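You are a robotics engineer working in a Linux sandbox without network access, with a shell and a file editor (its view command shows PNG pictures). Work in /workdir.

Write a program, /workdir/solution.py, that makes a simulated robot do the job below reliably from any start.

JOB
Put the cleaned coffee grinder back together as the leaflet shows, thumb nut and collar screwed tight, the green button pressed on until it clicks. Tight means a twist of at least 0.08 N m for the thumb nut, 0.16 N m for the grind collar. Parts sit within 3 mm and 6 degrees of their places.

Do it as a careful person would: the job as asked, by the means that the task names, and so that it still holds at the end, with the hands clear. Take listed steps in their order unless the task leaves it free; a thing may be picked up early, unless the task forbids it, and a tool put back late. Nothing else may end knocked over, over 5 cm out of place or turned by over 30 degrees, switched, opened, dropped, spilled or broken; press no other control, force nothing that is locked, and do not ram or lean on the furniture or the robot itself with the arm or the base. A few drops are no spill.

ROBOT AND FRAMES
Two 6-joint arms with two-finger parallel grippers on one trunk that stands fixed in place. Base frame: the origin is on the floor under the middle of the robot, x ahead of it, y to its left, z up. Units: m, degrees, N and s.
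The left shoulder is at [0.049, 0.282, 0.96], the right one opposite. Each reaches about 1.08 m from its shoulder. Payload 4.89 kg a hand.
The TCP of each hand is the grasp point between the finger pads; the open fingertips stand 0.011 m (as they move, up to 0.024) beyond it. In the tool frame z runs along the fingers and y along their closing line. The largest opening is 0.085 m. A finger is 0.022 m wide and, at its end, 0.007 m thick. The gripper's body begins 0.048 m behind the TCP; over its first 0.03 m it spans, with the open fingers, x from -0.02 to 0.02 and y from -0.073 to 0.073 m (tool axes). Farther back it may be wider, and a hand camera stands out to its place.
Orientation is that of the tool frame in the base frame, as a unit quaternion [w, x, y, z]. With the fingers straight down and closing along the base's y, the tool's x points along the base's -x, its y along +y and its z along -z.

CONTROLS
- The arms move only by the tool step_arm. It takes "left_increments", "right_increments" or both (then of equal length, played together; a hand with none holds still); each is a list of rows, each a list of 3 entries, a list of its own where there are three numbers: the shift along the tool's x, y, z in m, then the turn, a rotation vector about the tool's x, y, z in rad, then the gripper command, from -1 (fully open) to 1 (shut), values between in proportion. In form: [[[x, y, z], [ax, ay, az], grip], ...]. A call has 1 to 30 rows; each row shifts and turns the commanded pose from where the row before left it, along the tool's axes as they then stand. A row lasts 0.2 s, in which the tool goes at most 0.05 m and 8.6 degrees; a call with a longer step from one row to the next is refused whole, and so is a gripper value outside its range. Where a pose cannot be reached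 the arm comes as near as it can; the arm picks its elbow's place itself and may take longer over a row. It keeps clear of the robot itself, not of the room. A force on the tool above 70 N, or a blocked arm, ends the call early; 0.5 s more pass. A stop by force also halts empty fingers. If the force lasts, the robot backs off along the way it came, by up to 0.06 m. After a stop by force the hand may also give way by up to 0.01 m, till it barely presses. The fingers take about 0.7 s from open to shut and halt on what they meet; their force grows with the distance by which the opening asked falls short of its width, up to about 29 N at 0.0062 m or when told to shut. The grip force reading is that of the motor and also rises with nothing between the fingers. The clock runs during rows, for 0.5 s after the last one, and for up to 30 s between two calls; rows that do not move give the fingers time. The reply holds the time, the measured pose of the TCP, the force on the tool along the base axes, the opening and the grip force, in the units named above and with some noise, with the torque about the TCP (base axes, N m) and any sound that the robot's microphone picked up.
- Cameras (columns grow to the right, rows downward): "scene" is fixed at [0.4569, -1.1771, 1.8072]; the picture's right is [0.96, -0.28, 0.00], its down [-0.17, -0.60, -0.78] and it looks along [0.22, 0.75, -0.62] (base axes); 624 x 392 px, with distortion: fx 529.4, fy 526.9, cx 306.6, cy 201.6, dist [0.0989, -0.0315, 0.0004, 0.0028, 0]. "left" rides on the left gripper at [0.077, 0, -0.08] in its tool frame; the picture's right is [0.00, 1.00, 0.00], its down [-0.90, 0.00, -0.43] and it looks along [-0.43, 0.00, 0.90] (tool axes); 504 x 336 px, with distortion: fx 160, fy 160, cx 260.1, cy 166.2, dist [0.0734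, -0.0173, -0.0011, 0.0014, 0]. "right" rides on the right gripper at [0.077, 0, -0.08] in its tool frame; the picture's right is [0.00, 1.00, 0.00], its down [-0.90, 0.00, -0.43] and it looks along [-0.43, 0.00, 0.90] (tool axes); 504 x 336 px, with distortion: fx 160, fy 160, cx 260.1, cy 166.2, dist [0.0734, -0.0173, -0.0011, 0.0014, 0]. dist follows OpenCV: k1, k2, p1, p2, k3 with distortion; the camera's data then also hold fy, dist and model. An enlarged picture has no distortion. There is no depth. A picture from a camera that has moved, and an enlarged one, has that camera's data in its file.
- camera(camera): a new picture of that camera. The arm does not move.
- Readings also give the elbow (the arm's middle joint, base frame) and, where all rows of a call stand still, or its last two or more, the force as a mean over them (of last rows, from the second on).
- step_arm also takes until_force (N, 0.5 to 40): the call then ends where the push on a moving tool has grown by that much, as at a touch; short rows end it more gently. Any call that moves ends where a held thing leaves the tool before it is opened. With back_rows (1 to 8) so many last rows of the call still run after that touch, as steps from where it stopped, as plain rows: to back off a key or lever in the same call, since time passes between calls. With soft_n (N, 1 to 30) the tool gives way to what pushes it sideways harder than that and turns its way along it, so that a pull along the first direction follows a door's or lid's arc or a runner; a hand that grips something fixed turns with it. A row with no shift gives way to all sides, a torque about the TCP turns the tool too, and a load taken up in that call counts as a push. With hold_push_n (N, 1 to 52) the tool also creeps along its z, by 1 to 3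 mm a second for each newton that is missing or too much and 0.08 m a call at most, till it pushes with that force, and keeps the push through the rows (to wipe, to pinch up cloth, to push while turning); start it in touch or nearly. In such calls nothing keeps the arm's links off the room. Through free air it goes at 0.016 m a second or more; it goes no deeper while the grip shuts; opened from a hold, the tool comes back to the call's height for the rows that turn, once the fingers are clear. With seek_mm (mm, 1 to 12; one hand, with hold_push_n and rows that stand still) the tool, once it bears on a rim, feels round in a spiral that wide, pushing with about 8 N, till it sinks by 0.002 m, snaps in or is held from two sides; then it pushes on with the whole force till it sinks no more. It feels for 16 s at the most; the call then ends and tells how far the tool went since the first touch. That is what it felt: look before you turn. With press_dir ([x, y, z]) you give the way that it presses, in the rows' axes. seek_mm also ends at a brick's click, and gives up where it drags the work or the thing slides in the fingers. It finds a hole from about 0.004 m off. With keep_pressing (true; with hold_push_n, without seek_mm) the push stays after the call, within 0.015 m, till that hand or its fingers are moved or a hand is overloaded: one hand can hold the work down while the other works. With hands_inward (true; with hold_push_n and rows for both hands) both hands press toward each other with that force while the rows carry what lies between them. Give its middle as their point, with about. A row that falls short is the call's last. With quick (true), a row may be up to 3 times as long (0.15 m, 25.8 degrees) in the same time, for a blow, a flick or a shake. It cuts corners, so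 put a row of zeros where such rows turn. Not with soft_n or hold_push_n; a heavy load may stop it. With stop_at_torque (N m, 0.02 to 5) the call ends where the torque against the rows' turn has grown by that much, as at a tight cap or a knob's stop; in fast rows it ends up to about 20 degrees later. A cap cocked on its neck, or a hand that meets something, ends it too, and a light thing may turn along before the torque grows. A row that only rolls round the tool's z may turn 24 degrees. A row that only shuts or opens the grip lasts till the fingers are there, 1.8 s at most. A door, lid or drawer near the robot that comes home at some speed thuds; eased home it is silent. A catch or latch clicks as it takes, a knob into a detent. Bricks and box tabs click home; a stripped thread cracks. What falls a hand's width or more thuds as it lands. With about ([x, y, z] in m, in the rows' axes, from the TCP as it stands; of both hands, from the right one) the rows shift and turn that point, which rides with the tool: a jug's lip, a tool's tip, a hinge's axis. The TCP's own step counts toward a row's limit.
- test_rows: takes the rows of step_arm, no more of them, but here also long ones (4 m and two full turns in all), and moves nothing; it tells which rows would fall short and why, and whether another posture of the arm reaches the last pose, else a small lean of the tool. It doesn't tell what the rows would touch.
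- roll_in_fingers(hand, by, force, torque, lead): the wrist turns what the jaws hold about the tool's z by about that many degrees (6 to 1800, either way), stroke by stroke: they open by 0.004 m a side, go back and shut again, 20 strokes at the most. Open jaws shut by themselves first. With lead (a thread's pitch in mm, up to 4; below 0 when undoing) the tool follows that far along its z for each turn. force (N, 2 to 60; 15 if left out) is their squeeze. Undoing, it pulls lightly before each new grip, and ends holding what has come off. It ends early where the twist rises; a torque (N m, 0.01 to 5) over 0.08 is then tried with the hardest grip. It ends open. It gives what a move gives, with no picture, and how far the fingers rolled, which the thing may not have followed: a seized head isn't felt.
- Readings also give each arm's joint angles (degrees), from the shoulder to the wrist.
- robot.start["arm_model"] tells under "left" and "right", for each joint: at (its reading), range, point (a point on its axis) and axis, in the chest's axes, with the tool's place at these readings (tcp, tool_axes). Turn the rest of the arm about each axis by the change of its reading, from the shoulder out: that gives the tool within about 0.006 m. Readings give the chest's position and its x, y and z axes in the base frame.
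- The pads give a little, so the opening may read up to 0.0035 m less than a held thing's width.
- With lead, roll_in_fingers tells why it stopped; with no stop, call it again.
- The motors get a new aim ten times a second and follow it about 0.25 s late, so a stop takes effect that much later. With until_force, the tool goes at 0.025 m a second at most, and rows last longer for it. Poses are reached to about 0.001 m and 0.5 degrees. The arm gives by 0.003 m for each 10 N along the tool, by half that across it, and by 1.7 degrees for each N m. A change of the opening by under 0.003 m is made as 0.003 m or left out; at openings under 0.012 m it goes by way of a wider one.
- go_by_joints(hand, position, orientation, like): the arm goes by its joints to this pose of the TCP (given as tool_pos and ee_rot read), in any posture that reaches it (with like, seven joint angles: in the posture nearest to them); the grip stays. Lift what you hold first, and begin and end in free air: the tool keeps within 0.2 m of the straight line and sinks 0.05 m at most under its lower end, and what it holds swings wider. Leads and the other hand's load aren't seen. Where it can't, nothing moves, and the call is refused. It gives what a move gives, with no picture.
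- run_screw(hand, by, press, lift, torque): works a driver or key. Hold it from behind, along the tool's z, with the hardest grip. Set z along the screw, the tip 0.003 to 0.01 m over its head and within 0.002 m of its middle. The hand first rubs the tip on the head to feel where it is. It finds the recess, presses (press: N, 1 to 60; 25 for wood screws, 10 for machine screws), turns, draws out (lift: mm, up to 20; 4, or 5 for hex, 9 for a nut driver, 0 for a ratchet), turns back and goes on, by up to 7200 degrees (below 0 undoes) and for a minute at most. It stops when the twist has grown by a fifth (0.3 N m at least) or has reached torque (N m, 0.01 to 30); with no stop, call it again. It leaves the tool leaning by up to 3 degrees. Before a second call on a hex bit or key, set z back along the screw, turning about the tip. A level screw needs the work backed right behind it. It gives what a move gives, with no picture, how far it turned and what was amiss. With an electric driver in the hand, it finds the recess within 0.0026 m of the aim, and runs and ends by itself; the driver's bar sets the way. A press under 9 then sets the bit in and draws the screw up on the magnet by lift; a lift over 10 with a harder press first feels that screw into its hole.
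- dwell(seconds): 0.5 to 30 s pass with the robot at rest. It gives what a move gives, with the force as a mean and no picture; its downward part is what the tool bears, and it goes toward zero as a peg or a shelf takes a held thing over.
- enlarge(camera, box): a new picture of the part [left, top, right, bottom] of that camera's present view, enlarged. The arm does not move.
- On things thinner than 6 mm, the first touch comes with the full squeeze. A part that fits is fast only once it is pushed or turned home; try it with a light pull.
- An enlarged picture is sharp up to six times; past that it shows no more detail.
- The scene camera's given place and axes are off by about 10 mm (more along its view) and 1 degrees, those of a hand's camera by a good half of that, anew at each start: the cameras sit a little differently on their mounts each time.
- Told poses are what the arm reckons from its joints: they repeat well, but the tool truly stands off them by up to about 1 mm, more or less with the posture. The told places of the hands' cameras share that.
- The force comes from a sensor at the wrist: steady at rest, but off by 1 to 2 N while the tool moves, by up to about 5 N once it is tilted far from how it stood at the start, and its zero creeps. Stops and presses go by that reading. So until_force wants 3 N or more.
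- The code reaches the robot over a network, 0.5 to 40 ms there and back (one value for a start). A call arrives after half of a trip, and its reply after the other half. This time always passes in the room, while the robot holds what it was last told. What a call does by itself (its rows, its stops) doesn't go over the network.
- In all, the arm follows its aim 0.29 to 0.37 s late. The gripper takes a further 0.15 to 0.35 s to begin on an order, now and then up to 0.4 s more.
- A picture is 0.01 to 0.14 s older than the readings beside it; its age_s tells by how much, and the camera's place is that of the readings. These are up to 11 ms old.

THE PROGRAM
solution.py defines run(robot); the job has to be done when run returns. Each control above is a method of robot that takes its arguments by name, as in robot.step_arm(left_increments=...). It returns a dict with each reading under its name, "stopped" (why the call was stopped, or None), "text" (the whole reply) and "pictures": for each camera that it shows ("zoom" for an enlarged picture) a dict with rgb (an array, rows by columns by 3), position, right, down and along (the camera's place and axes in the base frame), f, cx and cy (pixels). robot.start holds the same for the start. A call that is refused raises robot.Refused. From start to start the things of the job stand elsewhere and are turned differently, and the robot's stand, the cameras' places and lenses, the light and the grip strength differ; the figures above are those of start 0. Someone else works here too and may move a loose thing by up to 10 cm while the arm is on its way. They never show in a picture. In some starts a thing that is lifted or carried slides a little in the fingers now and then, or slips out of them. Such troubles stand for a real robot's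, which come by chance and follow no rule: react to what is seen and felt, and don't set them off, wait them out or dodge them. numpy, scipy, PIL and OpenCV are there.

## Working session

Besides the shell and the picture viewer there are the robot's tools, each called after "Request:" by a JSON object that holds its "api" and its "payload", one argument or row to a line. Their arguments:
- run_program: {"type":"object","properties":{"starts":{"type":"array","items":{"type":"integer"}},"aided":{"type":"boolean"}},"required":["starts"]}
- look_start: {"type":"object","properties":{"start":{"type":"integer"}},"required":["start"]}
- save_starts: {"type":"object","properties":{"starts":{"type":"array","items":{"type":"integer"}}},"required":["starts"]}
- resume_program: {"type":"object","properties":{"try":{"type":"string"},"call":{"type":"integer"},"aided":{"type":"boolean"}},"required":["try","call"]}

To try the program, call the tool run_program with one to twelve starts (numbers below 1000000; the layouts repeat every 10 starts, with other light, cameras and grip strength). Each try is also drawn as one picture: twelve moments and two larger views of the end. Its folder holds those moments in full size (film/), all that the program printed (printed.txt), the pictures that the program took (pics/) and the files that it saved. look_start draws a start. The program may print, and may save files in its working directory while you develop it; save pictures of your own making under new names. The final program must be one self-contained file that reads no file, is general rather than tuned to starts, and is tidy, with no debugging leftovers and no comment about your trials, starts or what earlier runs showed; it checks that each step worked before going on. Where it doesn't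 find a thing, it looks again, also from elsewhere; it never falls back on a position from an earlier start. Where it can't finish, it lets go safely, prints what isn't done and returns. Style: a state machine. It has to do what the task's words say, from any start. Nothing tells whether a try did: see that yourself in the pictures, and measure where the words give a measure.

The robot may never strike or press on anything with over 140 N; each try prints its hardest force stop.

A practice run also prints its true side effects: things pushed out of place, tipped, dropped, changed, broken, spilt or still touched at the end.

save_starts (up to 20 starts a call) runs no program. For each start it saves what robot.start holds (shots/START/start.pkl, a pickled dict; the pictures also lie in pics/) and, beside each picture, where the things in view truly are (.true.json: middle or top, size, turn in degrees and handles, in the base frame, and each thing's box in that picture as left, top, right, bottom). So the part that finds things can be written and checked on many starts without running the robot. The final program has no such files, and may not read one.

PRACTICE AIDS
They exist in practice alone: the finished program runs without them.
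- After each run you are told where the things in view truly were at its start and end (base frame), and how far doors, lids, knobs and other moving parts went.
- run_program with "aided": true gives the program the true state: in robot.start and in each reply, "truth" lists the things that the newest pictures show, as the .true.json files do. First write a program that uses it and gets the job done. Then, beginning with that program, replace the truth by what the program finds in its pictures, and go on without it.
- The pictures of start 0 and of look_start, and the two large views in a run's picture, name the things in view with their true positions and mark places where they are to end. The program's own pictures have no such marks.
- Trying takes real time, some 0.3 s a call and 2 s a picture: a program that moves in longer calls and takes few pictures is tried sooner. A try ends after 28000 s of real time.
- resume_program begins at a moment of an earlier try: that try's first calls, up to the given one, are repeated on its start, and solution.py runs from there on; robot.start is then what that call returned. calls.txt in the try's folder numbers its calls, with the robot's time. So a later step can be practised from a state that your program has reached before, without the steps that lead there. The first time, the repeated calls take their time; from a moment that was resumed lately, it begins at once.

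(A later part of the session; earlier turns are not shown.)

```bash
cd /workdir; cat src/10_base.py src/20_solids.py src/25_parts.py
```

```text
"""Puts the coffee grinder together in the order of its leaflet.

The hand cameras are calibrated on the fingers, the counter is surveyed, and then a
state machine takes each part through: plan, approach, grasp, carry, align, seat, check.
Lengths are in metres, angles in degrees; tables of dimensions are in millimetres.
"""
import itertools
from collections import Counter
from dataclasses import dataclass, field, replace
from enum import Enum, auto

import cv2
import numpy as np
from scipy.optimize import least_squares
from scipy.spatial.transform import Rotation

MM = 1e-3
UP = np.array([0.0, 0.0, 1.0])
COUNTER_HEIGHT, COUNTER_DEPTH = 0.822, 0.423
FULL_OPENING = 0.085
SIGHTING_SCORE = 0.28
TRAVEL_STEP, TURN_STEP = 0.04, 7.5
LEANS = (0, -10, 10, -20, 20, -30, 30, -40, 40)
SPINS = np.arange(0, 360, TURN_STEP)
ARM_GIVE, MODEL_ERROR = 0.15 * MM, 0.3 * MM
WP=1


# ---------------------------------------------------------------- geometry

def unit(v):
    return v / np.maximum(np.linalg.norm(v, axis=-1, keepdims=True), 1e-12)


def wrap(angle, period=360.0):
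    return (angle + period / 2) % period - period / 2


def heading(v):
    return np.degrees(np.arctan2(v[..., 1], v[..., 0]))


def turn(axis, angle):
    """Rotation matrix, or a stack of them, about a coordinate axis."""
    vector = np.radians(np.asarray(angle, float))[..., None] * np.eye(3)["xyz".index(axis)]
    return Rotation.from_rotvec(vector).as_matrix()


def tool_axes(yaw, lean):
    """Fingers down, tipped by `lean` about their level closing line to point towards `yaw`."""
    return turn("z", yaw) @ turn("y", -np.asarray(lean, float)) @ np.diag([-1.0, 1.0, -1.0])


@dataclass
class Frame:
    p: np.ndarray = field(default_factory=lambda: np.zeros(3))
    R: np.ndarray = field(default_factory=lambda: np.eye(3))

    def __matmul__(self, other):
        return Frame(self.out(other.p), self.R @ other.R)

    def out(self, points):
        return np.asarray(points) @ self.R.T + self.p

    def into(self, points):
        return (np.asarray(points) - self.p) @ self.R

    def inverse(self):
        return Frame(-self.p @ self.R, self.R.T)

    def shifted(self, by):
        return Frame(self.p + by, self.R)

    def swung(self, centre, angle):
        """Turned about the vertical through a point."""
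        return Frame(centre, turn("z", angle)) @ Frame(-centre) @ self

    def nudged(self, change):
        """Shifted by change[:3] (mm) and turned by change[3:] (degrees), in the outer axes."""
        spin = Rotation.from_rotvec(np.radians(change[3:])).as_matrix()
        return Frame(self.p + change[:3] * MM, spin @ self.R)

    @property
    def yaw(self):
        return float(heading(self.R[:, 0]))

    @property
    def tilt(self):
        return float(np.degrees(np.arccos(np.clip(self.R[2, 2], -1, 1))))


CAMERA_MOUNT = Frame(np.array([0.077, 0.0, -0.08]), turn("y", -25.47) @ turn("z", 90))


def grid(*axes):
    return np.stack(np.meshgrid(*axes, indexing="ij"), -1).reshape(-1, len(axes))


def span(half, step):
    count = int(round(half / step))
    return np.arange(-count, count + 1) * step


def fingertip_reach(opening):
    """How far the fingertips stand beyond the TCP: the fingers swing on a link."""
    link = 0.05715
    return 0.024 - link + np.sqrt(link ** 2 - (opening / 2 - 0.0058) ** 2)


class Kinematics:
    """Closed-form reach test for one arm in its elbow-up posture."""

    def __init__(self, model, chest):
        point, axis = np.array(model["point"]), np.array(model["axis"])
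        self.base = point[0] + chest
        self.sideways = (point - point[0]) @ axis[1]
        in_plane = point - np.outer(self.sideways, axis[1])
        self.upper, self.fore = np.linalg.norm(in_plane[[3, 4]] - in_plane[[1, 3]], axis=1)
        self.wrist, self.hand = np.abs(axis[5:] @ (model["tcp"] - point[5]))

    def solve(self, p, R):
        """For stacks of tool poses: spare reach, pan, roll and the wrist's and elbow's places."""
        z = R[:, :, 2]
        centre = p - self.hand * z
        flat = np.linalg.norm((centre - self.base)[:, :2], axis=1)
        pan = heading(centre - self.base) - np.degrees(np.arcsin(np.clip(self.sideways[6] / flat, -1, 1)))
        ahead, left = turn("z", pan)[:, :, 0], turn("z", pan)[:, :, 1]
        link = unit(np.cross(z, left))
        knuckle = centre - self.wrist * link
        out, rise = ((knuckle - self.base) * ahead).sum(1), knuckle[:, 2] - self.base[2]
        stretch = np.hypot(out, rise)
        bend = (self.upper ** 2 + stretch ** 2 - self.fore ** 2) / (2 * self.upper * stretch)
        slope = np.arctan2(rise, out) + np.arccos(np.clip(bend, -1, 1))
        elbow = self.base + self.upper * (np.cos(slope)[:, None] * ahead + np.sin(slope)[:, None] * UP)
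        forearm_end = knuckle + (self.sideways[4] - self.sideways[5]) * left
        roll = np.degrees(np.arctan2(-(R[:, :, 1] * link).sum(1), -(R[:, :, 0] * link).sum(1)))
        spare = np.minimum(self.upper + self.fore - stretch, stretch - 0.25)
        return spare, pan, roll, (centre, knuckle, forearm_end, elbow)


# ---------------------------------------------------------------- shapes

@dataclass
class Solid:
    """A union of boxes (x0, x1, y0, y1, z0, z1, corner radius) and tubes (r0, r1, z0, z1), in mm."""
    frame: Frame
    boxes: tuple = ()
    tubes: tuple = ()
    margin: float = 0.0

    @property
    def size(self):
        return 1.8 * MM * max(np.abs(piece).max() for piece in (*self.boxes, *self.tubes))

    def distance(self, points):
        x, y, z = np.moveaxis(self.frame.into(points) / MM, -1, 0)
        radius = np.hypot(x, y)
        sections = [(np.maximum(radius - r1, r0 - radius if r0 else -r1), z0, z1) for r0, r1, z0, z1 in self.tubes]
        for x0, x1, y0, y1, z0, z1, corner in self.boxes:
            flat = corner_distance(np.maximum(x0 - x, x - x1) + corner, np.maximum(y0 - y, y - y1) + corner)
            sections.append((flat - corner, z0, z1))
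        gaps = [corner_distance(flat, np.maximum(z0 - z, z - z1)) for flat, z0, z1 in sections]
        return MM * np.min(gaps, 0) - self.margin


def corner_distance(a, b):
    return np.hypot(np.maximum(a, 0), np.maximum(b, 0)) + np.minimum(np.maximum(a, b), 0)


def hand_solid(tool, opening):
    """The fingers and the palm, as far as they can hide something from the hand's camera."""
    half, tip = opening / MM / 2, fingertip_reach(opening) / MM
    boxes = [(-20, 20, -45, 45, -100, -48, 0)]
    for depth, y0, y1, z0, z1 in ((11, half, half + 7, tip - 38, tip), (8, half + 6, half + 14, tip - 40, tip - 6),
                                  (20, half, max(half + 32, 65), -90, tip - 38)):
        boxes += [(-depth, depth, y0, y1, z0, z1, 0), (-depth, depth, -y1, -y0, z0, z1, 0)]
    return Solid(tool, boxes)


def hidden(points, eye, solids, margin=1 * MM):
    """Which points lie behind one of the solids, seen from the eye."""
    steps = np.geomspace(0.04, 0.9, 36)[:, None]
    along = points[..., None, :] + (eye - points)[..., None, :] * steps
    blocked = np.zeros(points.shape[:-1], bool)
    for solid in solids:
        blocked |= solid.distance(along).min(-1) < margin
    return blocked


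# An edge sample is a row: point, tangent, outward direction, radius of its rounding and
# contrast (how the inner side looks against the outer one, as weights for red, green and blue).
POINT, TANGENT, OUTWARD, FILLET, CONTRAST = slice(0, 3), slice(3, 6), slice(6, 9), 9, slice(10, 13)
BRIGHT, DARK, GREY, GREEN, ANY = (-0.6, -0.6, -0.6), (0.6, 0.6, 0.6), (1, 0, -1.3), (1, -1.2, 0.2), (0, 0, 0)


def edge_rows(points, tangent, outward, fillet, contrast):
    rows = np.empty((len(points), 13))
    rows[:, POINT], rows[:, TANGENT], rows[:, OUTWARD] = points * MM, tangent, outward
    rows[:, FILLET], rows[:, CONTRAST] = fillet * MM, contrast
    return rows


def line(a, b, outward, contrast, count=8, fillet=0.0):
    a, b = np.array(a, float), np.array(b, float)
    return edge_rows(np.linspace(a, b, count + 2)[1:-1], unit(b - a), outward, fillet, contrast)


def radial(angle):
    angle = np.radians(angle)
    return np.stack([np.cos(angle), np.sin(angle), 0 * angle], -1)


def arc(radius, height, start, end, contrast, fillet=0.0, step=5.0, centre=(0, 0)):
    angles = np.arange(start + step / 2, end, step)
    points = radial(angles) * radius + [*centre, height]
    return edge_rows(points, radial(angles + 90), radial(angles), fillet, contrast)


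def pad_edges(opening):
    """Edges of both finger pads in the tool frame: a grey side face and a black gripping face."""
    half, tip = opening / MM / 2, fingertip_reach(opening) / MM
    heel, rows = tip - 37.4, []
    for side in (-1, 1):
        face, inner, outer = side * half, side * (half + 1.46), side * (half + 6.57)
        rows += [line((11, inner, heel), (11, inner, tip - 4), (0, -side, 0), BRIGHT, 14),
                 line((11, outer, heel), (11, outer, tip - 12), (0, side, 0), BRIGHT, 12),
                 line((11, inner, heel), (11, outer, heel), (0, 0, -1), ANY, 5),
                 line((9.66, inner, tip - 1.34), (9.66, outer, tip - 1.34), UP, ANY, 5),
                 line((-11, face, heel), (-11, face, tip - 4), (-1, 0, 0), DARK, 14),
                 line((-8, face, tip), (8, face, tip), UP, DARK, 10)]
    return np.vstack(rows)


# ---------------------------------------------------------------- the grinder and its parts

@dataclass(frozen=True)
class Grip:
    """A way to hold a part, in mm."""
    width: float        # what the fingers close on
    height: float       # that of the fingers' lowest corner
    offset: float = 0   # from the part's axis to the wall that is pinched
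    release: float = 0  # how far over its seat the fingers have to let the part go
    squash: float = 0   # by how much a soft part gives
    cost: float = 0

    @property
    def wide(self):
        return min(FULL_OPENING, (self.width + self.squash + 16) * MM)

    @property
    def slack(self):
        return (self.width + self.squash + 9) * MM


@dataclass(frozen=True)
class Part:
    """A round part. Its frame lies in the middle of its foot; all sizes are in mm."""
    name: str
    tubes: tuple
    faces: tuple = ()       # circles seen all round: radius, height, contrast
    drums: tuple = ()       # cylinders seen by their outline: radius, foot, top, contrast, rounding
    colours: tuple = ()     # colour, radius, height and half the arc's angle about the near side
    seat: tuple = (0, 0, 0)  # its place in the grinder's frame
    entry: float = 0        # how far over its seat it first meets the grinder
    grips: tuple = ()
    proud: float = 0        # how far over its seat it stands until it is pressed or screwed home
    pitch: float = 0        # of its thread, if it is screwed on
    torque: float = 0       # the twist (N m) at which it counts as tight
    bears: bool = False     # whether later parts are centred on it

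    @property
    def radius(self):
        return max(tube[1] for tube in self.tubes) * MM

    @property
    def height(self):
        return max(tube[3] for tube in self.tubes) * MM

    def solid(self, frame):
        return Solid(frame, tubes=self.tubes)

    def edges(self, eye):
        near, away = heading(eye), np.hypot(*eye[:2]) / MM
        rows = [arc(radius, height, 0, 360, contrast) for radius, height, contrast in self.faces]
        for radius, foot, top, contrast, fillet in self.drums:
            half = np.degrees(np.arccos(min(1, radius / away)))
            if top is not None:
                rows.append(arc(radius - fillet, top - fillet, near + half, near + 360 - half, contrast, fillet))
            if foot is not None and half > 30:
                rows.append(arc(radius, foot, near - half, near + half, contrast))
        return np.vstack(rows)


FINGERTIPS = Grip(0, 0)
BUTTON = Part(
    "green button", tubes=((0, 11, 0, 15),), drums=((11, 0, 15, GREEN, 2.5),),
    colours=(("green", 7, 15, 180), ("not green", 19, 8, 180)),
    seat=(121.5, 52, 14), entry=8, grips=(Grip(22, 2.5),), proud=1)
CUP = Part(
    "grounds cup", tubes=((26, 28, 0, 70), (0, 28, 0, 2)), faces=((26.3, 70, DARK),), drums=((27.6, 1, 70, ANY, 0),),
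    colours=(("grey", 20, 70, 180), ("black", 23, 70, 180), ("not black", 31, 70, 70), ("wood", 35, 0, 60)),
    seat=(86, 0, 14), entry=6,
    grips=(Grip(55, 42), Grip(55, 55, cost=0.7), Grip(4, 50, 26, cost=2), Grip(4, 50, -26, cost=2)))
PADDLE = Part(
    "paddle wheel", tubes=((4.3, 21, 0, 8), (4.3, 9, 0, 12)), faces=((4.28, 12, DARK), (9, 12, BRIGHT)),
    drums=((21, 0, 3.5, ANY, 0),),
    colours=(("white", 15, 4, 180), ("white", 6.6, 12, 180), ("wood", 28, 2, 180)),
    seat=(0, 0, 150), entry=40, grips=(Grip(39.5, 0.3, release=17), Grip(18, 8.5, release=2, cost=4)))
CONE = Part(
    "cone burr", tubes=((4.3, 13.5, 0, 8), (4.3, 11.5, 0, 18)), faces=((4.28, 18, DARK), (9, 18, ANY)),
    drums=((13.3, 0, None, ANY, 0),),
    colours=(("white", 6.6, 18, 180), ("wood", 18, 0, 100), ("wood", 24, 9, 180)),
    seat=(0, 0, 162), entry=28, grips=(Grip(26.5, 1.5, release=4.5),))
NUT = Part(
    "thumb nut", tubes=((3.3, 9.5, 0, 14),), faces=((3.3, 14, DARK), (9.5, 14, ANY)), drums=((9.5, 0, None, ANY, 0),),
    colours=(("vivid", 6.5, 14, 180), ("not vivid", 18, 7, 180)),
    seat=(0, 0, 180), entry=10, grips=(Grip(19, 2),), proud=6, pitch=1, torque=0.08)
RING = Part(
    "ring burr", tubes=((15.4, 21.5, 0, 26), (15.4, 25, 0, 12)), faces=((15.4, 26, DARK), (19, 26, BRIGHT)),
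    drums=((21.3, 0, 26, DARK, 0),),
    colours=(("white", 17.2, 26, 180), ("black", 21.5, 22, 50), ("not white", 9, 26, 180)),
    seat=(0, 0, 158), entry=36, grips=(Grip(42.5, 13),), bears=True)
GASKET = Part(
    "gasket", tubes=((16, 25, 0, 11),), faces=((15.85, 11, DARK), (24.85, 11, ANY)), drums=((24.8, 0, None, ANY, 0),),
    colours=(("orange", 20.5, 11, 180), ("not orange", 33, 5, 180)),
    seat=(0, 0, 179), entry=15, grips=(Grip(40, 1.5, release=7.5, squash=10),), bears=True)
COLLAR = Part(
    "grind collar", tubes=((26, 30, 0, 50),), faces=((26, 50, DARK),), drums=((30, 0, 50, ANY, 0),),
    colours=(("black", 26, 50, 180), ("black", 17, 50, 180), ("black", 5, 50, 180), ("black", 27, 15, 60),
             ("not black", 35, 0, 100), ("not black", 35, 50, -100)),
    seat=(0, 0, 150), entry=44, grips=(Grip(60, 26),), proud=4.5, pitch=2, torque=0.16, bears=True)
HOPPER = Part(
    "bean hopper", tubes=((52, 55, 42, 85), (41, 55, 33, 43), (31, 45, 23, 33), (22, 34, 13, 23), (19, 23, 0, 14)),
    faces=((55, 85, ANY), (52, 85, ANY), (22.1, 14, DARK)), drums=((55, 42, None, ANY, 0), (51.3, None, 43, ANY, 0)),
    colours=(("black", 20.3, 14, 180), ("not black", 28, 20, 180), ("not black", 42, 34, 180), ("wood", 54, 60, 180)),
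    seat=(0, 0, 190), entry=10, grips=(Grip(3, 60, 53.5), Grip(3, 60, -53.5)), bears=True)
GUARD = Part(
    "finger guard", tubes=((0, 18, 0, 22), (0, 25, 21, 26), (0, 16, 21, 30), (0, 6.5, 0, 55)),
    drums=((25, None, 23.8, DARK, 0), (6.6, None, 55, DARK, 2), (18, 0, None, DARK, 0)),
    colours=(("black", 21, 24, 180), ("black", 12, 27, 180), ("not black", 30, 24, -100), ("not black", 30, 0, 100)),
    seat=(0, 0, 197), entry=78, grips=(Grip(14, 33),))
LID = Part(
    "hopper lid", tubes=((0, 51, 0, 8), (0, 56, 8, 12), (0, 10.5, 0, 29)),
    drums=((56, 8, 11.3, DARK, 1), (10.5, None, 29, BRIGHT, 1.5)),
    colours=(("black", 50, 11, 180), ("black", 35, 11, 180), ("white", 5, 29, 180), ("not black", 64, 8, 180)),
    seat=(0, 0, 268), entry=8, grips=(Grip(21, 14),))
LEAFLET_ORDER = (BUTTON, CUP, PADDLE, CONE, NUT, RING, GASKET, COLLAR, HOPPER, GUARD, LID)

# The grinder's frame lies on the counter under its shaft, with x towards its front.
GRINDER_BOXES = ((-60, 140, -70, 70, 0, 14, 3), (-55.5, 55.5, -55.5, 55.5, 0, 150, 10), (50, 76, -12, 12, 106, 127, 0),
                 (61, 107, 29.5, 33.5, 0, 20, 0), (61, 107, -33.5, -29.5, 0, 20, 0))
GRINDER_TUBES = ((22, 25.7, 150, 166), (0, 4, 150, 190))
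CHAMBER = Part("burr chamber", tubes=GRINDER_TUBES, grips=(Grip(51, 151.5),))


def rim_edges():
    """The chamber's rim: two arcs of seven straight pieces, with a slot on either side."""
    rows = []
    for middle in (0, 180):
        corners = middle + np.linspace(-77.25, 77.25, 8)
        for a, b in zip(corners, corners[1:]):
            for radius, contrast in ((25.65, BRIGHT), (22.35, DARK)):
                rows.append(line(radial(a) * radius, radial(b) * radius, radial((a + b) / 2), contrast, 6))
        for a, side in ((corners[0], -90), (corners[-1], 90)):
            rows.append(line(radial(a) * 25.65, radial(a) * 22.35, radial(a + side), BRIGHT, 3))
    rows = np.vstack(rows)
    rows[:, POINT] += 166 * MM * UP
    return rows


def housing_edges(eye):
    """The black cap's outline on the far sides, and the red housing's borders on the near ones."""
    rows = []
    for side in (0, 90, 180, 270):
        out, along = radial(side), radial(side + 90)
        corner = ((out + along) * 34.3)[:2]
        for half, height, contrast, sign, limits in ((53.8, 148.7, DARK, -1, (50, 20)), (55.3, 142.3, GREY, 1, (72, 120)),
                                                     (55.3, 14, BRIGHT, 1, (72, 120))):
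            if sign * (eye @ out / MM - limits[0]) > 0:
                middle = out * half + UP * height
                rows.append(line(middle - along * 34.3, middle + along * 34.3, out, contrast, 16))
            if sign * (eye @ radial(side + 45) / MM - limits[1]) > 0:
                rows.append(arc(half - 34.3, height, side + 10, side + 80, contrast, step=10, centre=corner))
    return np.vstack(rows)


def pin_edges(eye):
    pin = np.array(BUTTON.seat, float)
    near = heading(eye - pin * MM)
    rows = [arc(2.8, 22, 0, 360, ANY, step=12, centre=pin[:2])]
    for out in radial(near + np.array([-88, 88])):
        rows.append(line(pin + 4 * out + 2 * UP, pin + 4 * out + 7 * UP, out, BRIGHT, 6))
    return np.vstack(rows)


def plate_edges(eye):
    """The base plate's outline, its rails and the button's pin, as far as the housing leaves them in sight."""
    rows = [pin_edges(eye)]
    for side in (-1, 1):
        for rail in (-31.5, 31.5):
            rows.append(line((62, rail + side * 1.9, 19.7), (106, rail + side * 1.9, 19.7), (0, side, 0), BRIGHT))
        rows.append(line((107, 30 * side, 19.7), (107, 33 * side, 19.7), (1, 0, 0), BRIGHT, 4))
    corners = np.array([(136, -66, 0), (136, 66, 0), (-56, 66, 0), (-56, -66, 0), (136, -66, 0)])
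    for side, a, b in zip((0, 90, 180, 270), corners, corners[1:]):
        height = UP * (4 if (eye / MM - a) @ radial(side) > 4 else 10)
        rows.append(line(a + height, b + height, radial(side), GREY, 24, fillet=4))
    rows = np.vstack(rows)
    return rows[~hidden(rows[:, POINT], eye, [Solid(Frame(), GRINDER_BOXES[1:3])], 3 * MM)]


def grinder_edges(eye):
    return np.vstack([rim_edges(), housing_edges(eye), plate_edges(eye)])


# The leaflet's frame lies in the middle of its lower edge, with x towards the reader.
LEAFLET_HALF_WIDTH, LEAFLET_LENGTH, LEAFLET_LEAN = 210, 300, 28


def leaflet_points(across, along):
    flat = grid([0], across, along) * MM
    return flat @ turn("y", -LEAFLET_LEAN).T


def leaflet_solid(frame):
    board = frame @ Frame(R=turn("y", -LEAFLET_LEAN))
    return Solid(board, ((-170, 0, -LEAFLET_HALF_WIDTH, LEAFLET_HALF_WIDTH, 0, LEAFLET_LENGTH, 0),), margin=8 * MM)
```

```bash
cd /workdir; cat src/30_vision.py src/35_find.py
```

```text
# ---------------------------------------------------------------- pictures

def told_camera(picture):
    axes = np.array([picture["right"], picture["down"], picture["along"]], float).T
    return Frame(np.array(picture["position"], float), Rotation.from_matrix(axes).as_matrix())


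def sample(image, pixels, interpolation=cv2.INTER_LINEAR):
    flat = np.clip(pixels.reshape(-1, 2), -9, 9999).astype(np.float32)
    padded = np.resize(flat, (len(flat) // 1000 + 1, 1000, 2))
    values = cv2.remap(image, padded, None, interpolation, borderMode=cv2.BORDER_REPLICATE)
    return values.reshape(-1, *image.shape[2:])[:len(flat)].reshape(*pixels.shape[:-1], *image.shape[2:])


def ramp(value, none, full):
    return np.clip((value - none) / (full - none), 0, 1)


def colour_maps(image):
    """Colour classes by two ratios that hardly change with the light."""
    red, green, blue = np.moveaxis(image, -1, 0)
    redness, yellowness = (red - green) / (red + green + 4), (green - blue) / (green + blue + 4)
    grey = ramp(yellowness, 0.26, 0.16) * ramp(np.abs(redness - 0.05), 0.25, 0.15)
    deep = ramp(yellowness, 0.42, 0.54)
    return {"grey": grey,
            "white": grey * ramp(green, 14, 34),
            "black": np.maximum(grey * ramp(green, 70, 30), ramp(red, 16, 8)),
            "wood": ramp(yellowness, 0.16, 0.25) * ramp(yellowness, 0.66, 0.54) * ramp(np.abs(redness - 0.24), 0.2, 0.14),
            "vivid": np.maximum(deep * ramp(redness, 0.02, 0.1), ramp(redness, 0.38, 0.48)),
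            "orange": deep * ramp(redness, 0.28, 0.35),
            "red": ramp(redness, 0.4, 0.5) * ramp(yellowness, 0.62, 0.5),
            "green": ramp(redness, -0.08, -0.22)}


def edge_strength(change, contrast):
    return np.where(contrast.any(-1), np.maximum((change * contrast).sum(-1), 0), np.linalg.norm(change, axis=-1))


class View:
    """A picture, the place of its camera and the solids that hide things in it."""

    def __init__(self, picture, camera, blockers=()):
        self.camera, self.blockers = camera, list(blockers)
        self.focal = np.array([picture["f"], picture.get("fy", picture["f"])])
        self.centre = np.array([picture["cx"], picture["cy"]])
        self.distortion = picture.get("dist", (0.0, 0.0))
        self.image = cv2.GaussianBlur(np.asarray(picture["rgb"], np.float32), (0, 0), 0.8)
        self.size = np.array(self.image.shape[1::-1])
        self.cache = {}

    def project(self, points):
        local = self.camera.into(points)
        flat = local[..., :2] / np.maximum(local[..., 2:], 1e-3)
        square = np.minimum((flat ** 2).sum(-1, keepdims=True), 4)
        return flat * (1 + self.distortion[0] * square + self.distortion[1] * square ** 2) * self.focal + self.centre

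    def holds(self, pixels, border=4):
        return ((pixels > border) & (pixels < self.size - 1 - border)).all(-1)

    def pixels_per_metre(self, point):
        return self.focal[0] / max(self.camera.into(point)[2], 0.02)

    def slopes(self, blur):
        """Gradients of the colour's logarithm along the columns and the rows."""
        if blur not in self.cache:
            soft = cv2.GaussianBlur(np.log(self.image + 8), (0, 0), blur)
            self.cache[blur] = [cv2.Sobel(soft, -1, a, 1 - a) * blur / 8 for a in (1, 0)]
        return self.cache[blur]

    def colour(self, name):
        """How much each pixel has the named colour, from 0 to 1."""
        if name.startswith("not "):
            return 1 - self.colour(name[4:])
        if name not in self.cache:
            self.cache.update(colour_maps(self.image))
        return self.cache[name]

    def share(self, name, points):
        """How much of each set of points in the picture shows the colour; 0 where most lie outside."""
        pixels = self.project(points)
        inside = self.holds(pixels, 0)
        return (sample(self.colour(name), pixels) * inside).sum(-1) / np.maximum(inside.sum(-1), 0.6 * inside.shape[-1])

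    def outline(self, edges, frame):
        """The edge samples in sight: their points, their normals in the picture, their contrast."""
        eye = frame.into(self.camera.p)
        rows = edges(eye)
        across = unit(np.cross(rows[:, TANGENT], rows[:, POINT] - eye))
        across *= np.sign((across * rows[:, OUTWARD]).sum(1))[:, None]
        points = frame.out(rows[:, POINT] + across * rows[:, FILLET, None])
        pixels = self.project(points)
        along = unit(self.project(points + 1e-4 * rows[:, TANGENT] @ frame.R.T) - pixels)
        normal = np.stack([along[:, 1], -along[:, 0]], 1)
        normal *= np.sign((normal * (self.project(points + 1e-4 * across @ frame.R.T) - pixels)).sum(1))[:, None]
        seen = self.holds(pixels) & ~hidden(points, self.camera.p, self.blockers)
        return points[seen], normal[seen], rows[seen, CONTRAST]

    def edge_support(self, edges, frame, shifts, blur):
        """For each shift of the frame and each edge sample, how well the picture's slopes agree (up to 1)."""
        points, normal, contrast = self.outline(edges, frame)
        if not len(points):
            return np.zeros((len(shifts), 0))
        pixels = self.project(points + shifts[:, None])
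        dx, dy = (sample(slope, pixels) for slope in self.slopes(blur))
        outward = dx * normal[:, :1] + dy * normal[:, 1:]
        agreement = (outward ** 2).sum(-1) / ((dx ** 2 + dy ** 2).sum(-1) + 1e-9)
        strength = edge_strength(outward, contrast)
        return (2 * agreement - 1) * strength / (strength + 0.08)

    def find_edges(self, pixels, normal, contrast, reach):
        """The offset of the best edge along each normal, and whether there is one."""
        offsets = span(reach + 1.5, 0.5)
        colours = sample(self.image, pixels[:, None] + normal[:, None] * offsets[:, None], cv2.INTER_CUBIC)
        change, offsets = colours[:, 4:] - colours[:, :-4], offsets[3:-3]
        strength = edge_strength(change, contrast[:, None])
        before, here, after = strength[:, :-2], strength[:, 1:-1], strength[:, 2:]
        peaks = here * (here >= before) * (here > after)
        best = np.arange(len(here)), (peaks / (1 + (offsets / reach) ** 2)).argmax(1)
        between = (before[best] - after[best]) / np.minimum(before[best] - 2 * here[best] + after[best], -1e-6)
        return offsets[best[1]] + 0.25 * np.clip(between, -1, 1), peaks[best] > 2.5


def best_shift(views, edges, frame, shifts, step):
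    """The frame moved by that one of the shifts at which its edges are best supported."""
    support = []
    for view in views:
        blur = max(1, round(0.6 * step * view.pixels_per_metre(frame.p)))
        support.append(view.edge_support(edges, frame, shifts, blur))
    support = np.hstack(support)
    score = support.sum(1) / max(support.shape[1], 20)
    return frame.shifted(shifts[score.argmax()]), float(score.max())


def fit_edges(views, edges, start, freedom, prior=None, reaches=(7, 4, 2.5, 2.5)):
    """Fits a frame so that its edges lie on those of the pictures.

    `freedom` holds how far it may plausibly be from the prior: three shifts (mm) and three
    turns (degrees). Returns the frame and the share of the edge samples that were matched.
    """
    prior, freedom = prior or start, np.array(freedom, float)
    free = freedom > 0
    change = np.r_[(start.p - prior.p) / MM, np.degrees(Rotation.from_matrix(start.R @ prior.R.T).as_rotvec())]

    def misses(values):
        change[free] = values
        frame = prior.nudged(change)
        return np.concatenate([((view.project(frame.out(local)) - pixels) * normal).sum(1)
                               for view, local, pixels, normal in matches])

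    for reach in reaches:
        frame, matches, total = prior.nudged(change), [], 0
        for view in views:
            points, normal, contrast = view.outline(edges, frame)
            if len(points):
                pixels = view.project(points)
                offset, found = view.find_edges(pixels, normal, contrast, reach)
                pixels = pixels + normal * offset[:, None]
                matches.append((view, frame.into(points[found]), pixels[found], normal[found]))
                total += len(points)
        if sum(len(match[1]) for match in matches) < 12:
            return start, 0.0
        tolerance = np.concatenate([np.full(len(local), max(1, MODEL_ERROR * view.pixels_per_metre(frame.out(local[0]))))
                                    for view, local, _, _ in matches])
        for width in (reach / 2, reach / 4):
            weight = 3 / np.sqrt(1 + (misses(change[free]) / width) ** 2) / reach / tolerance ** WP
            result = least_squares(lambda x: np.r_[misses(x) * weight, x / freedom[free]], change[free], method="lm")
            left_over = misses(result.x)
    return prior.nudged(change), float((np.abs(left_over) < tolerance).sum() / total)


def calibrate_on_fingers(pictures, nominal, opening):
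    """The camera's true frame in the tool frame, and the quality of that fit."""
    views = [View(picture, nominal) for picture in pictures]
    rows = pad_edges(opening)
    tool = Frame()
    for half, step in ((24 * MM, 1.5 * MM), (2.5 * MM, 0.5 * MM)):
        tool, _ = best_shift(views, lambda eye: rows, tool, grid(*[span(half, step)] * 3), step)
    tool, quality = fit_edges(views, lambda eye: rows, tool, (9, 9, 9, 1, 1, 1), reaches=(9, 7, 5, 4, 2.5, 2.5))
    return tool.inverse() @ nominal, quality


# ---------------------------------------------------------------- finding things

def level_shifts(half, step):
    return grid(span(half, step), span(half, step), [0])


def colour_match(view, part, places):
    """How well the picture's colours suit the part standing at each of the places."""
    score = np.ones(len(places))
    near = heading(view.camera.p - places)
    for name, radius, height, half in part.colours:
        alive = np.flatnonzero(score > 0.1)
        if len(alive):
            angles = near[alive, None] + np.linspace(-half, half, 13)[:-1] + half / 12 + (180 if half < 0 else 0)
            score[alive] *= view.share(name, places[alive, None] + (radial(angles) * radius + UP * height) * MM)
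    return score


def sightings(view, part, places, step, count=3):
    """The likeliest spots of a standing part, by colour and outline: a list of (score, frame)."""
    places = places[view.holds(view.project(places + UP * part.colours[0][2] * MM), 10)]
    score, found = colour_match(view, part, places), []
    for _ in range(4 * count):
        if len(found) == count or not len(score) or score.max() <= 0.1:
            break
        colours, place = score.max(), places[score.argmax()]
        score[np.linalg.norm(places - place, axis=1) < 12 * MM] = 0
        if not hidden(place + UP * part.height, view.camera.p, view.blockers):
            frame, _ = best_shift([view], part.edges, Frame(place), level_shifts(8 * MM, step / 2), step / 2)
            frame, outline = best_shift([view], part.edges, frame, level_shifts(step / 2, step / 6), step / 6)
            found.append((outline * np.sqrt(colours), frame))
    return found


def spot_red_housing(views, counter):
    """A rough place of the grinder: where all the views see red."""
    places = grid(np.arange(0.4, 1.2, 0.01), np.arange(-0.8, 0.8, 0.01), [counter])
    core = grid(*[span(0.03, 0.03)] * 2, [0.04, 0.07, 0.1])
    score = np.sum([np.sqrt(view.share("red", places[:, None] + core)) for view in views], 0)
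    return places[score.argmax()] if score.max() > 0.6 else None


def find_grinder(views, near, edges):
    """The grinder's frame near a rough place, or None."""
    plate = grid(np.linspace(70, 130, 5), span(60, 20), [14]) * MM

    def ranked(starts, half, step):
        found = [best_shift(views, edges, start, level_shifts(half, step), step) for start in starts]
        found = [(score - max(view.share("wood", frame.out(plate)) for view in views), frame) for frame, score in found]
        return sorted(found, key=lambda candidate: -candidate[0])

    rough = ranked(spins(Frame(near), np.arange(0, 360, 5)), 0.05, 5 * MM)
    fine = ranked([start for _, frame in rough[:4] for start in spins(frame, span(4, 1))], 6 * MM, 2 * MM)
    print("grinder scores", [round(c[0], 2) for c in rough[:4]], round(fine[0][0], 2), (fine[0][1].p - near) / MM)  #D
    return fit_edges(views, edges, fine[0][1], (5, 5, 5, 0, 0, 3))[0] if rough[0][0] > 0.3 else None


def find_leaflet(views, grinder):
    """The leaflet's frame: a light board with the counter's wood before and beside it."""
    half = LEAFLET_HALF_WIDTH
    rims = [leaflet_points(np.linspace(6 - half, half - 6, 12), [8]),
            leaflet_points([8 - half, half - 8], np.linspace(10, 200, 8))]
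    beyond = [grid([12], np.linspace(-half, half, 12), [0]) * MM,
              leaflet_points([-half - 14, half + 14], np.linspace(5, 70, 6))]
    best, places, yaws = None, grid(np.arange(0.55, 1.1, 0.01), grinder.p[1] + span(0.8, 0.01), grinder.p[2:]), span(45, 3)
    for _ in range(2):
        results = []
        for view, yaw in itertools.product(views, yaws):
            score = np.ones(len(places))
            for name, points in zip(("white", "white", "wood", "wood"), rims + beyond):
                alive = score > 0.2
                score[alive] *= view.share(name, places[alive, None] + points @ turn("z", 180 + yaw).T)
            results.append((score.max(), yaw, places[score > score.max() - 0.01].mean(0)))
        score, yaw, place = max(results, key=lambda result: result[0])
        best = Frame(place, turn("z", 180 + yaw)) if score > 0.25 else None
        places, yaws = place + level_shifts(0.02, 2 * MM), yaw + span(3, 0.5)
    return best


def find_wall(views, grinder):
    """A frame on the counter's far edge, with x into the wall: the wood ends there and at the near edge."""
    results = []
    places = grinder.p + grid(np.arange(0.06, COUNTER_DEPTH, 4 * MM), [0], [0])
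    for yaw in span(30, 0.5):
        score = 0
        for view, (depth, out) in itertools.product(views, ((0, radial(yaw)), (-COUNTER_DEPTH, -radial(yaw)))):
            edge = places[:, None] + grid([depth], span(0.5, 0.02), [0]) @ turn("z", yaw).T
            wood = [sample(view.colour("wood"), view.project(edge + out * by)) for by in (-0.008, 0.008, 0.05, 0.1)]
            score = score + (wood[0] * np.prod(1 - np.array(wood[1:]), 0) * view.holds(view.project(edge))).sum(1)
        results.append((score.max(), Frame(places[score.argmax()], turn("z", yaw))))
    return max(results, key=lambda result: result[0])[1]


def find_parts(views, parts, places, taken=()):
    """The best spot of each part that is seen, no two of them overlapping."""
    seen = [(score, part, frame) for view in views for part in parts
            for score, frame in sightings(view, part, places, 2 * MM) if score > SIGHTING_SCORE]
    found = dict(taken)
    for score, part, frame in sorted(seen, key=lambda sighting: -sighting[0]):
        if part not in found and all(np.linalg.norm(frame.p - spot.p) > max(part.radius, other.radius)
                                     for other, spot in found.items()):
            found[part] = frame
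    return {part: found[part] for part in parts if part in found}


def locate(view, edges, expected, shifts, tilted, freedom):
    """A frame and the quality of its fit: the expected one, unless a shifted or a tilted one is clearly better."""
    frame, quality = fit_edges([view], edges, expected, (1, 1, 1, 0, 0, 0), reaches=(9, 5, 3, 3))
    for starts, free in (([expected], (*freedom[:3], 0, 0, 0)), (tilted, freedom)):
        if starts and quality < 0.86:
            start, _ = max((best_shift([view], edges, start, shifts, 1.5 * MM) for start in starts), key=lambda s: s[1])
            other = fit_edges([view], edges, start, free, reaches=(9, 5, 3, 3))
            frame, quality = other if other[1] > quality + 0.14 else (frame, quality)
    return frame, quality


def locate_in_fingers(view, load):
    """The frame of a held part, which may have slid or swung between the pads. The view is in the tool frame."""
    pads = Frame(0.012 * UP)
    swung = [pads @ Frame(R=R) @ pads.inverse() @ load.frame for R in turn("y", span(36, 6))]
    shifts = grid(span(0.018, 1.5 * MM), [0], span(0.024, 1.5 * MM))
    return locate(view, load.edges, load.frame, shifts, swung, (3, 1, 3, 0.5, 4, 0.5))


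def locate_on_seat(view, part, seat):
    """The frame of a part that has been let go over its seat: it may be stuck or cocked."""
    middle = seat @ Frame(UP * part.height / 3)
    tilts = [turn("z", way) @ turn("y", tilt) @ turn("z", -way) for way in range(0, 360, 45) for tilt in (8, 18)]
    shifts = grid(*[span(8 * MM, 2 * MM)] * 2, np.arange(0, 0.025, 3 * MM))
    return locate(view, part.edges, seat, shifts, [middle @ Frame(R=R) @ middle.inverse() @ seat for R in tilts],
                  (3, 3, 3, 4, 4, 0))


def turn_to_tabs(view, frame):
    """The ring burr's frame, turned so that its red tabs lie along y."""
    tab = grid(span(4, 1), [22.5, 24.5], np.linspace(1, 9, 5)) * MM
    tabs = np.vstack([tab, tab * (1, -1, 1)])
    turned = spins(frame, span(90, 1)[:-1])
    score = view.share("red", np.array([candidate.out(tabs) for candidate in turned]))
    weight = ramp(score, 0.7 * score.max(), score.max() + 1e-6)
    angle = heading(weight @ radial(2 * span(90, 1)[:-1])) / 2
    return frame @ Frame(R=turn("z", angle))
```

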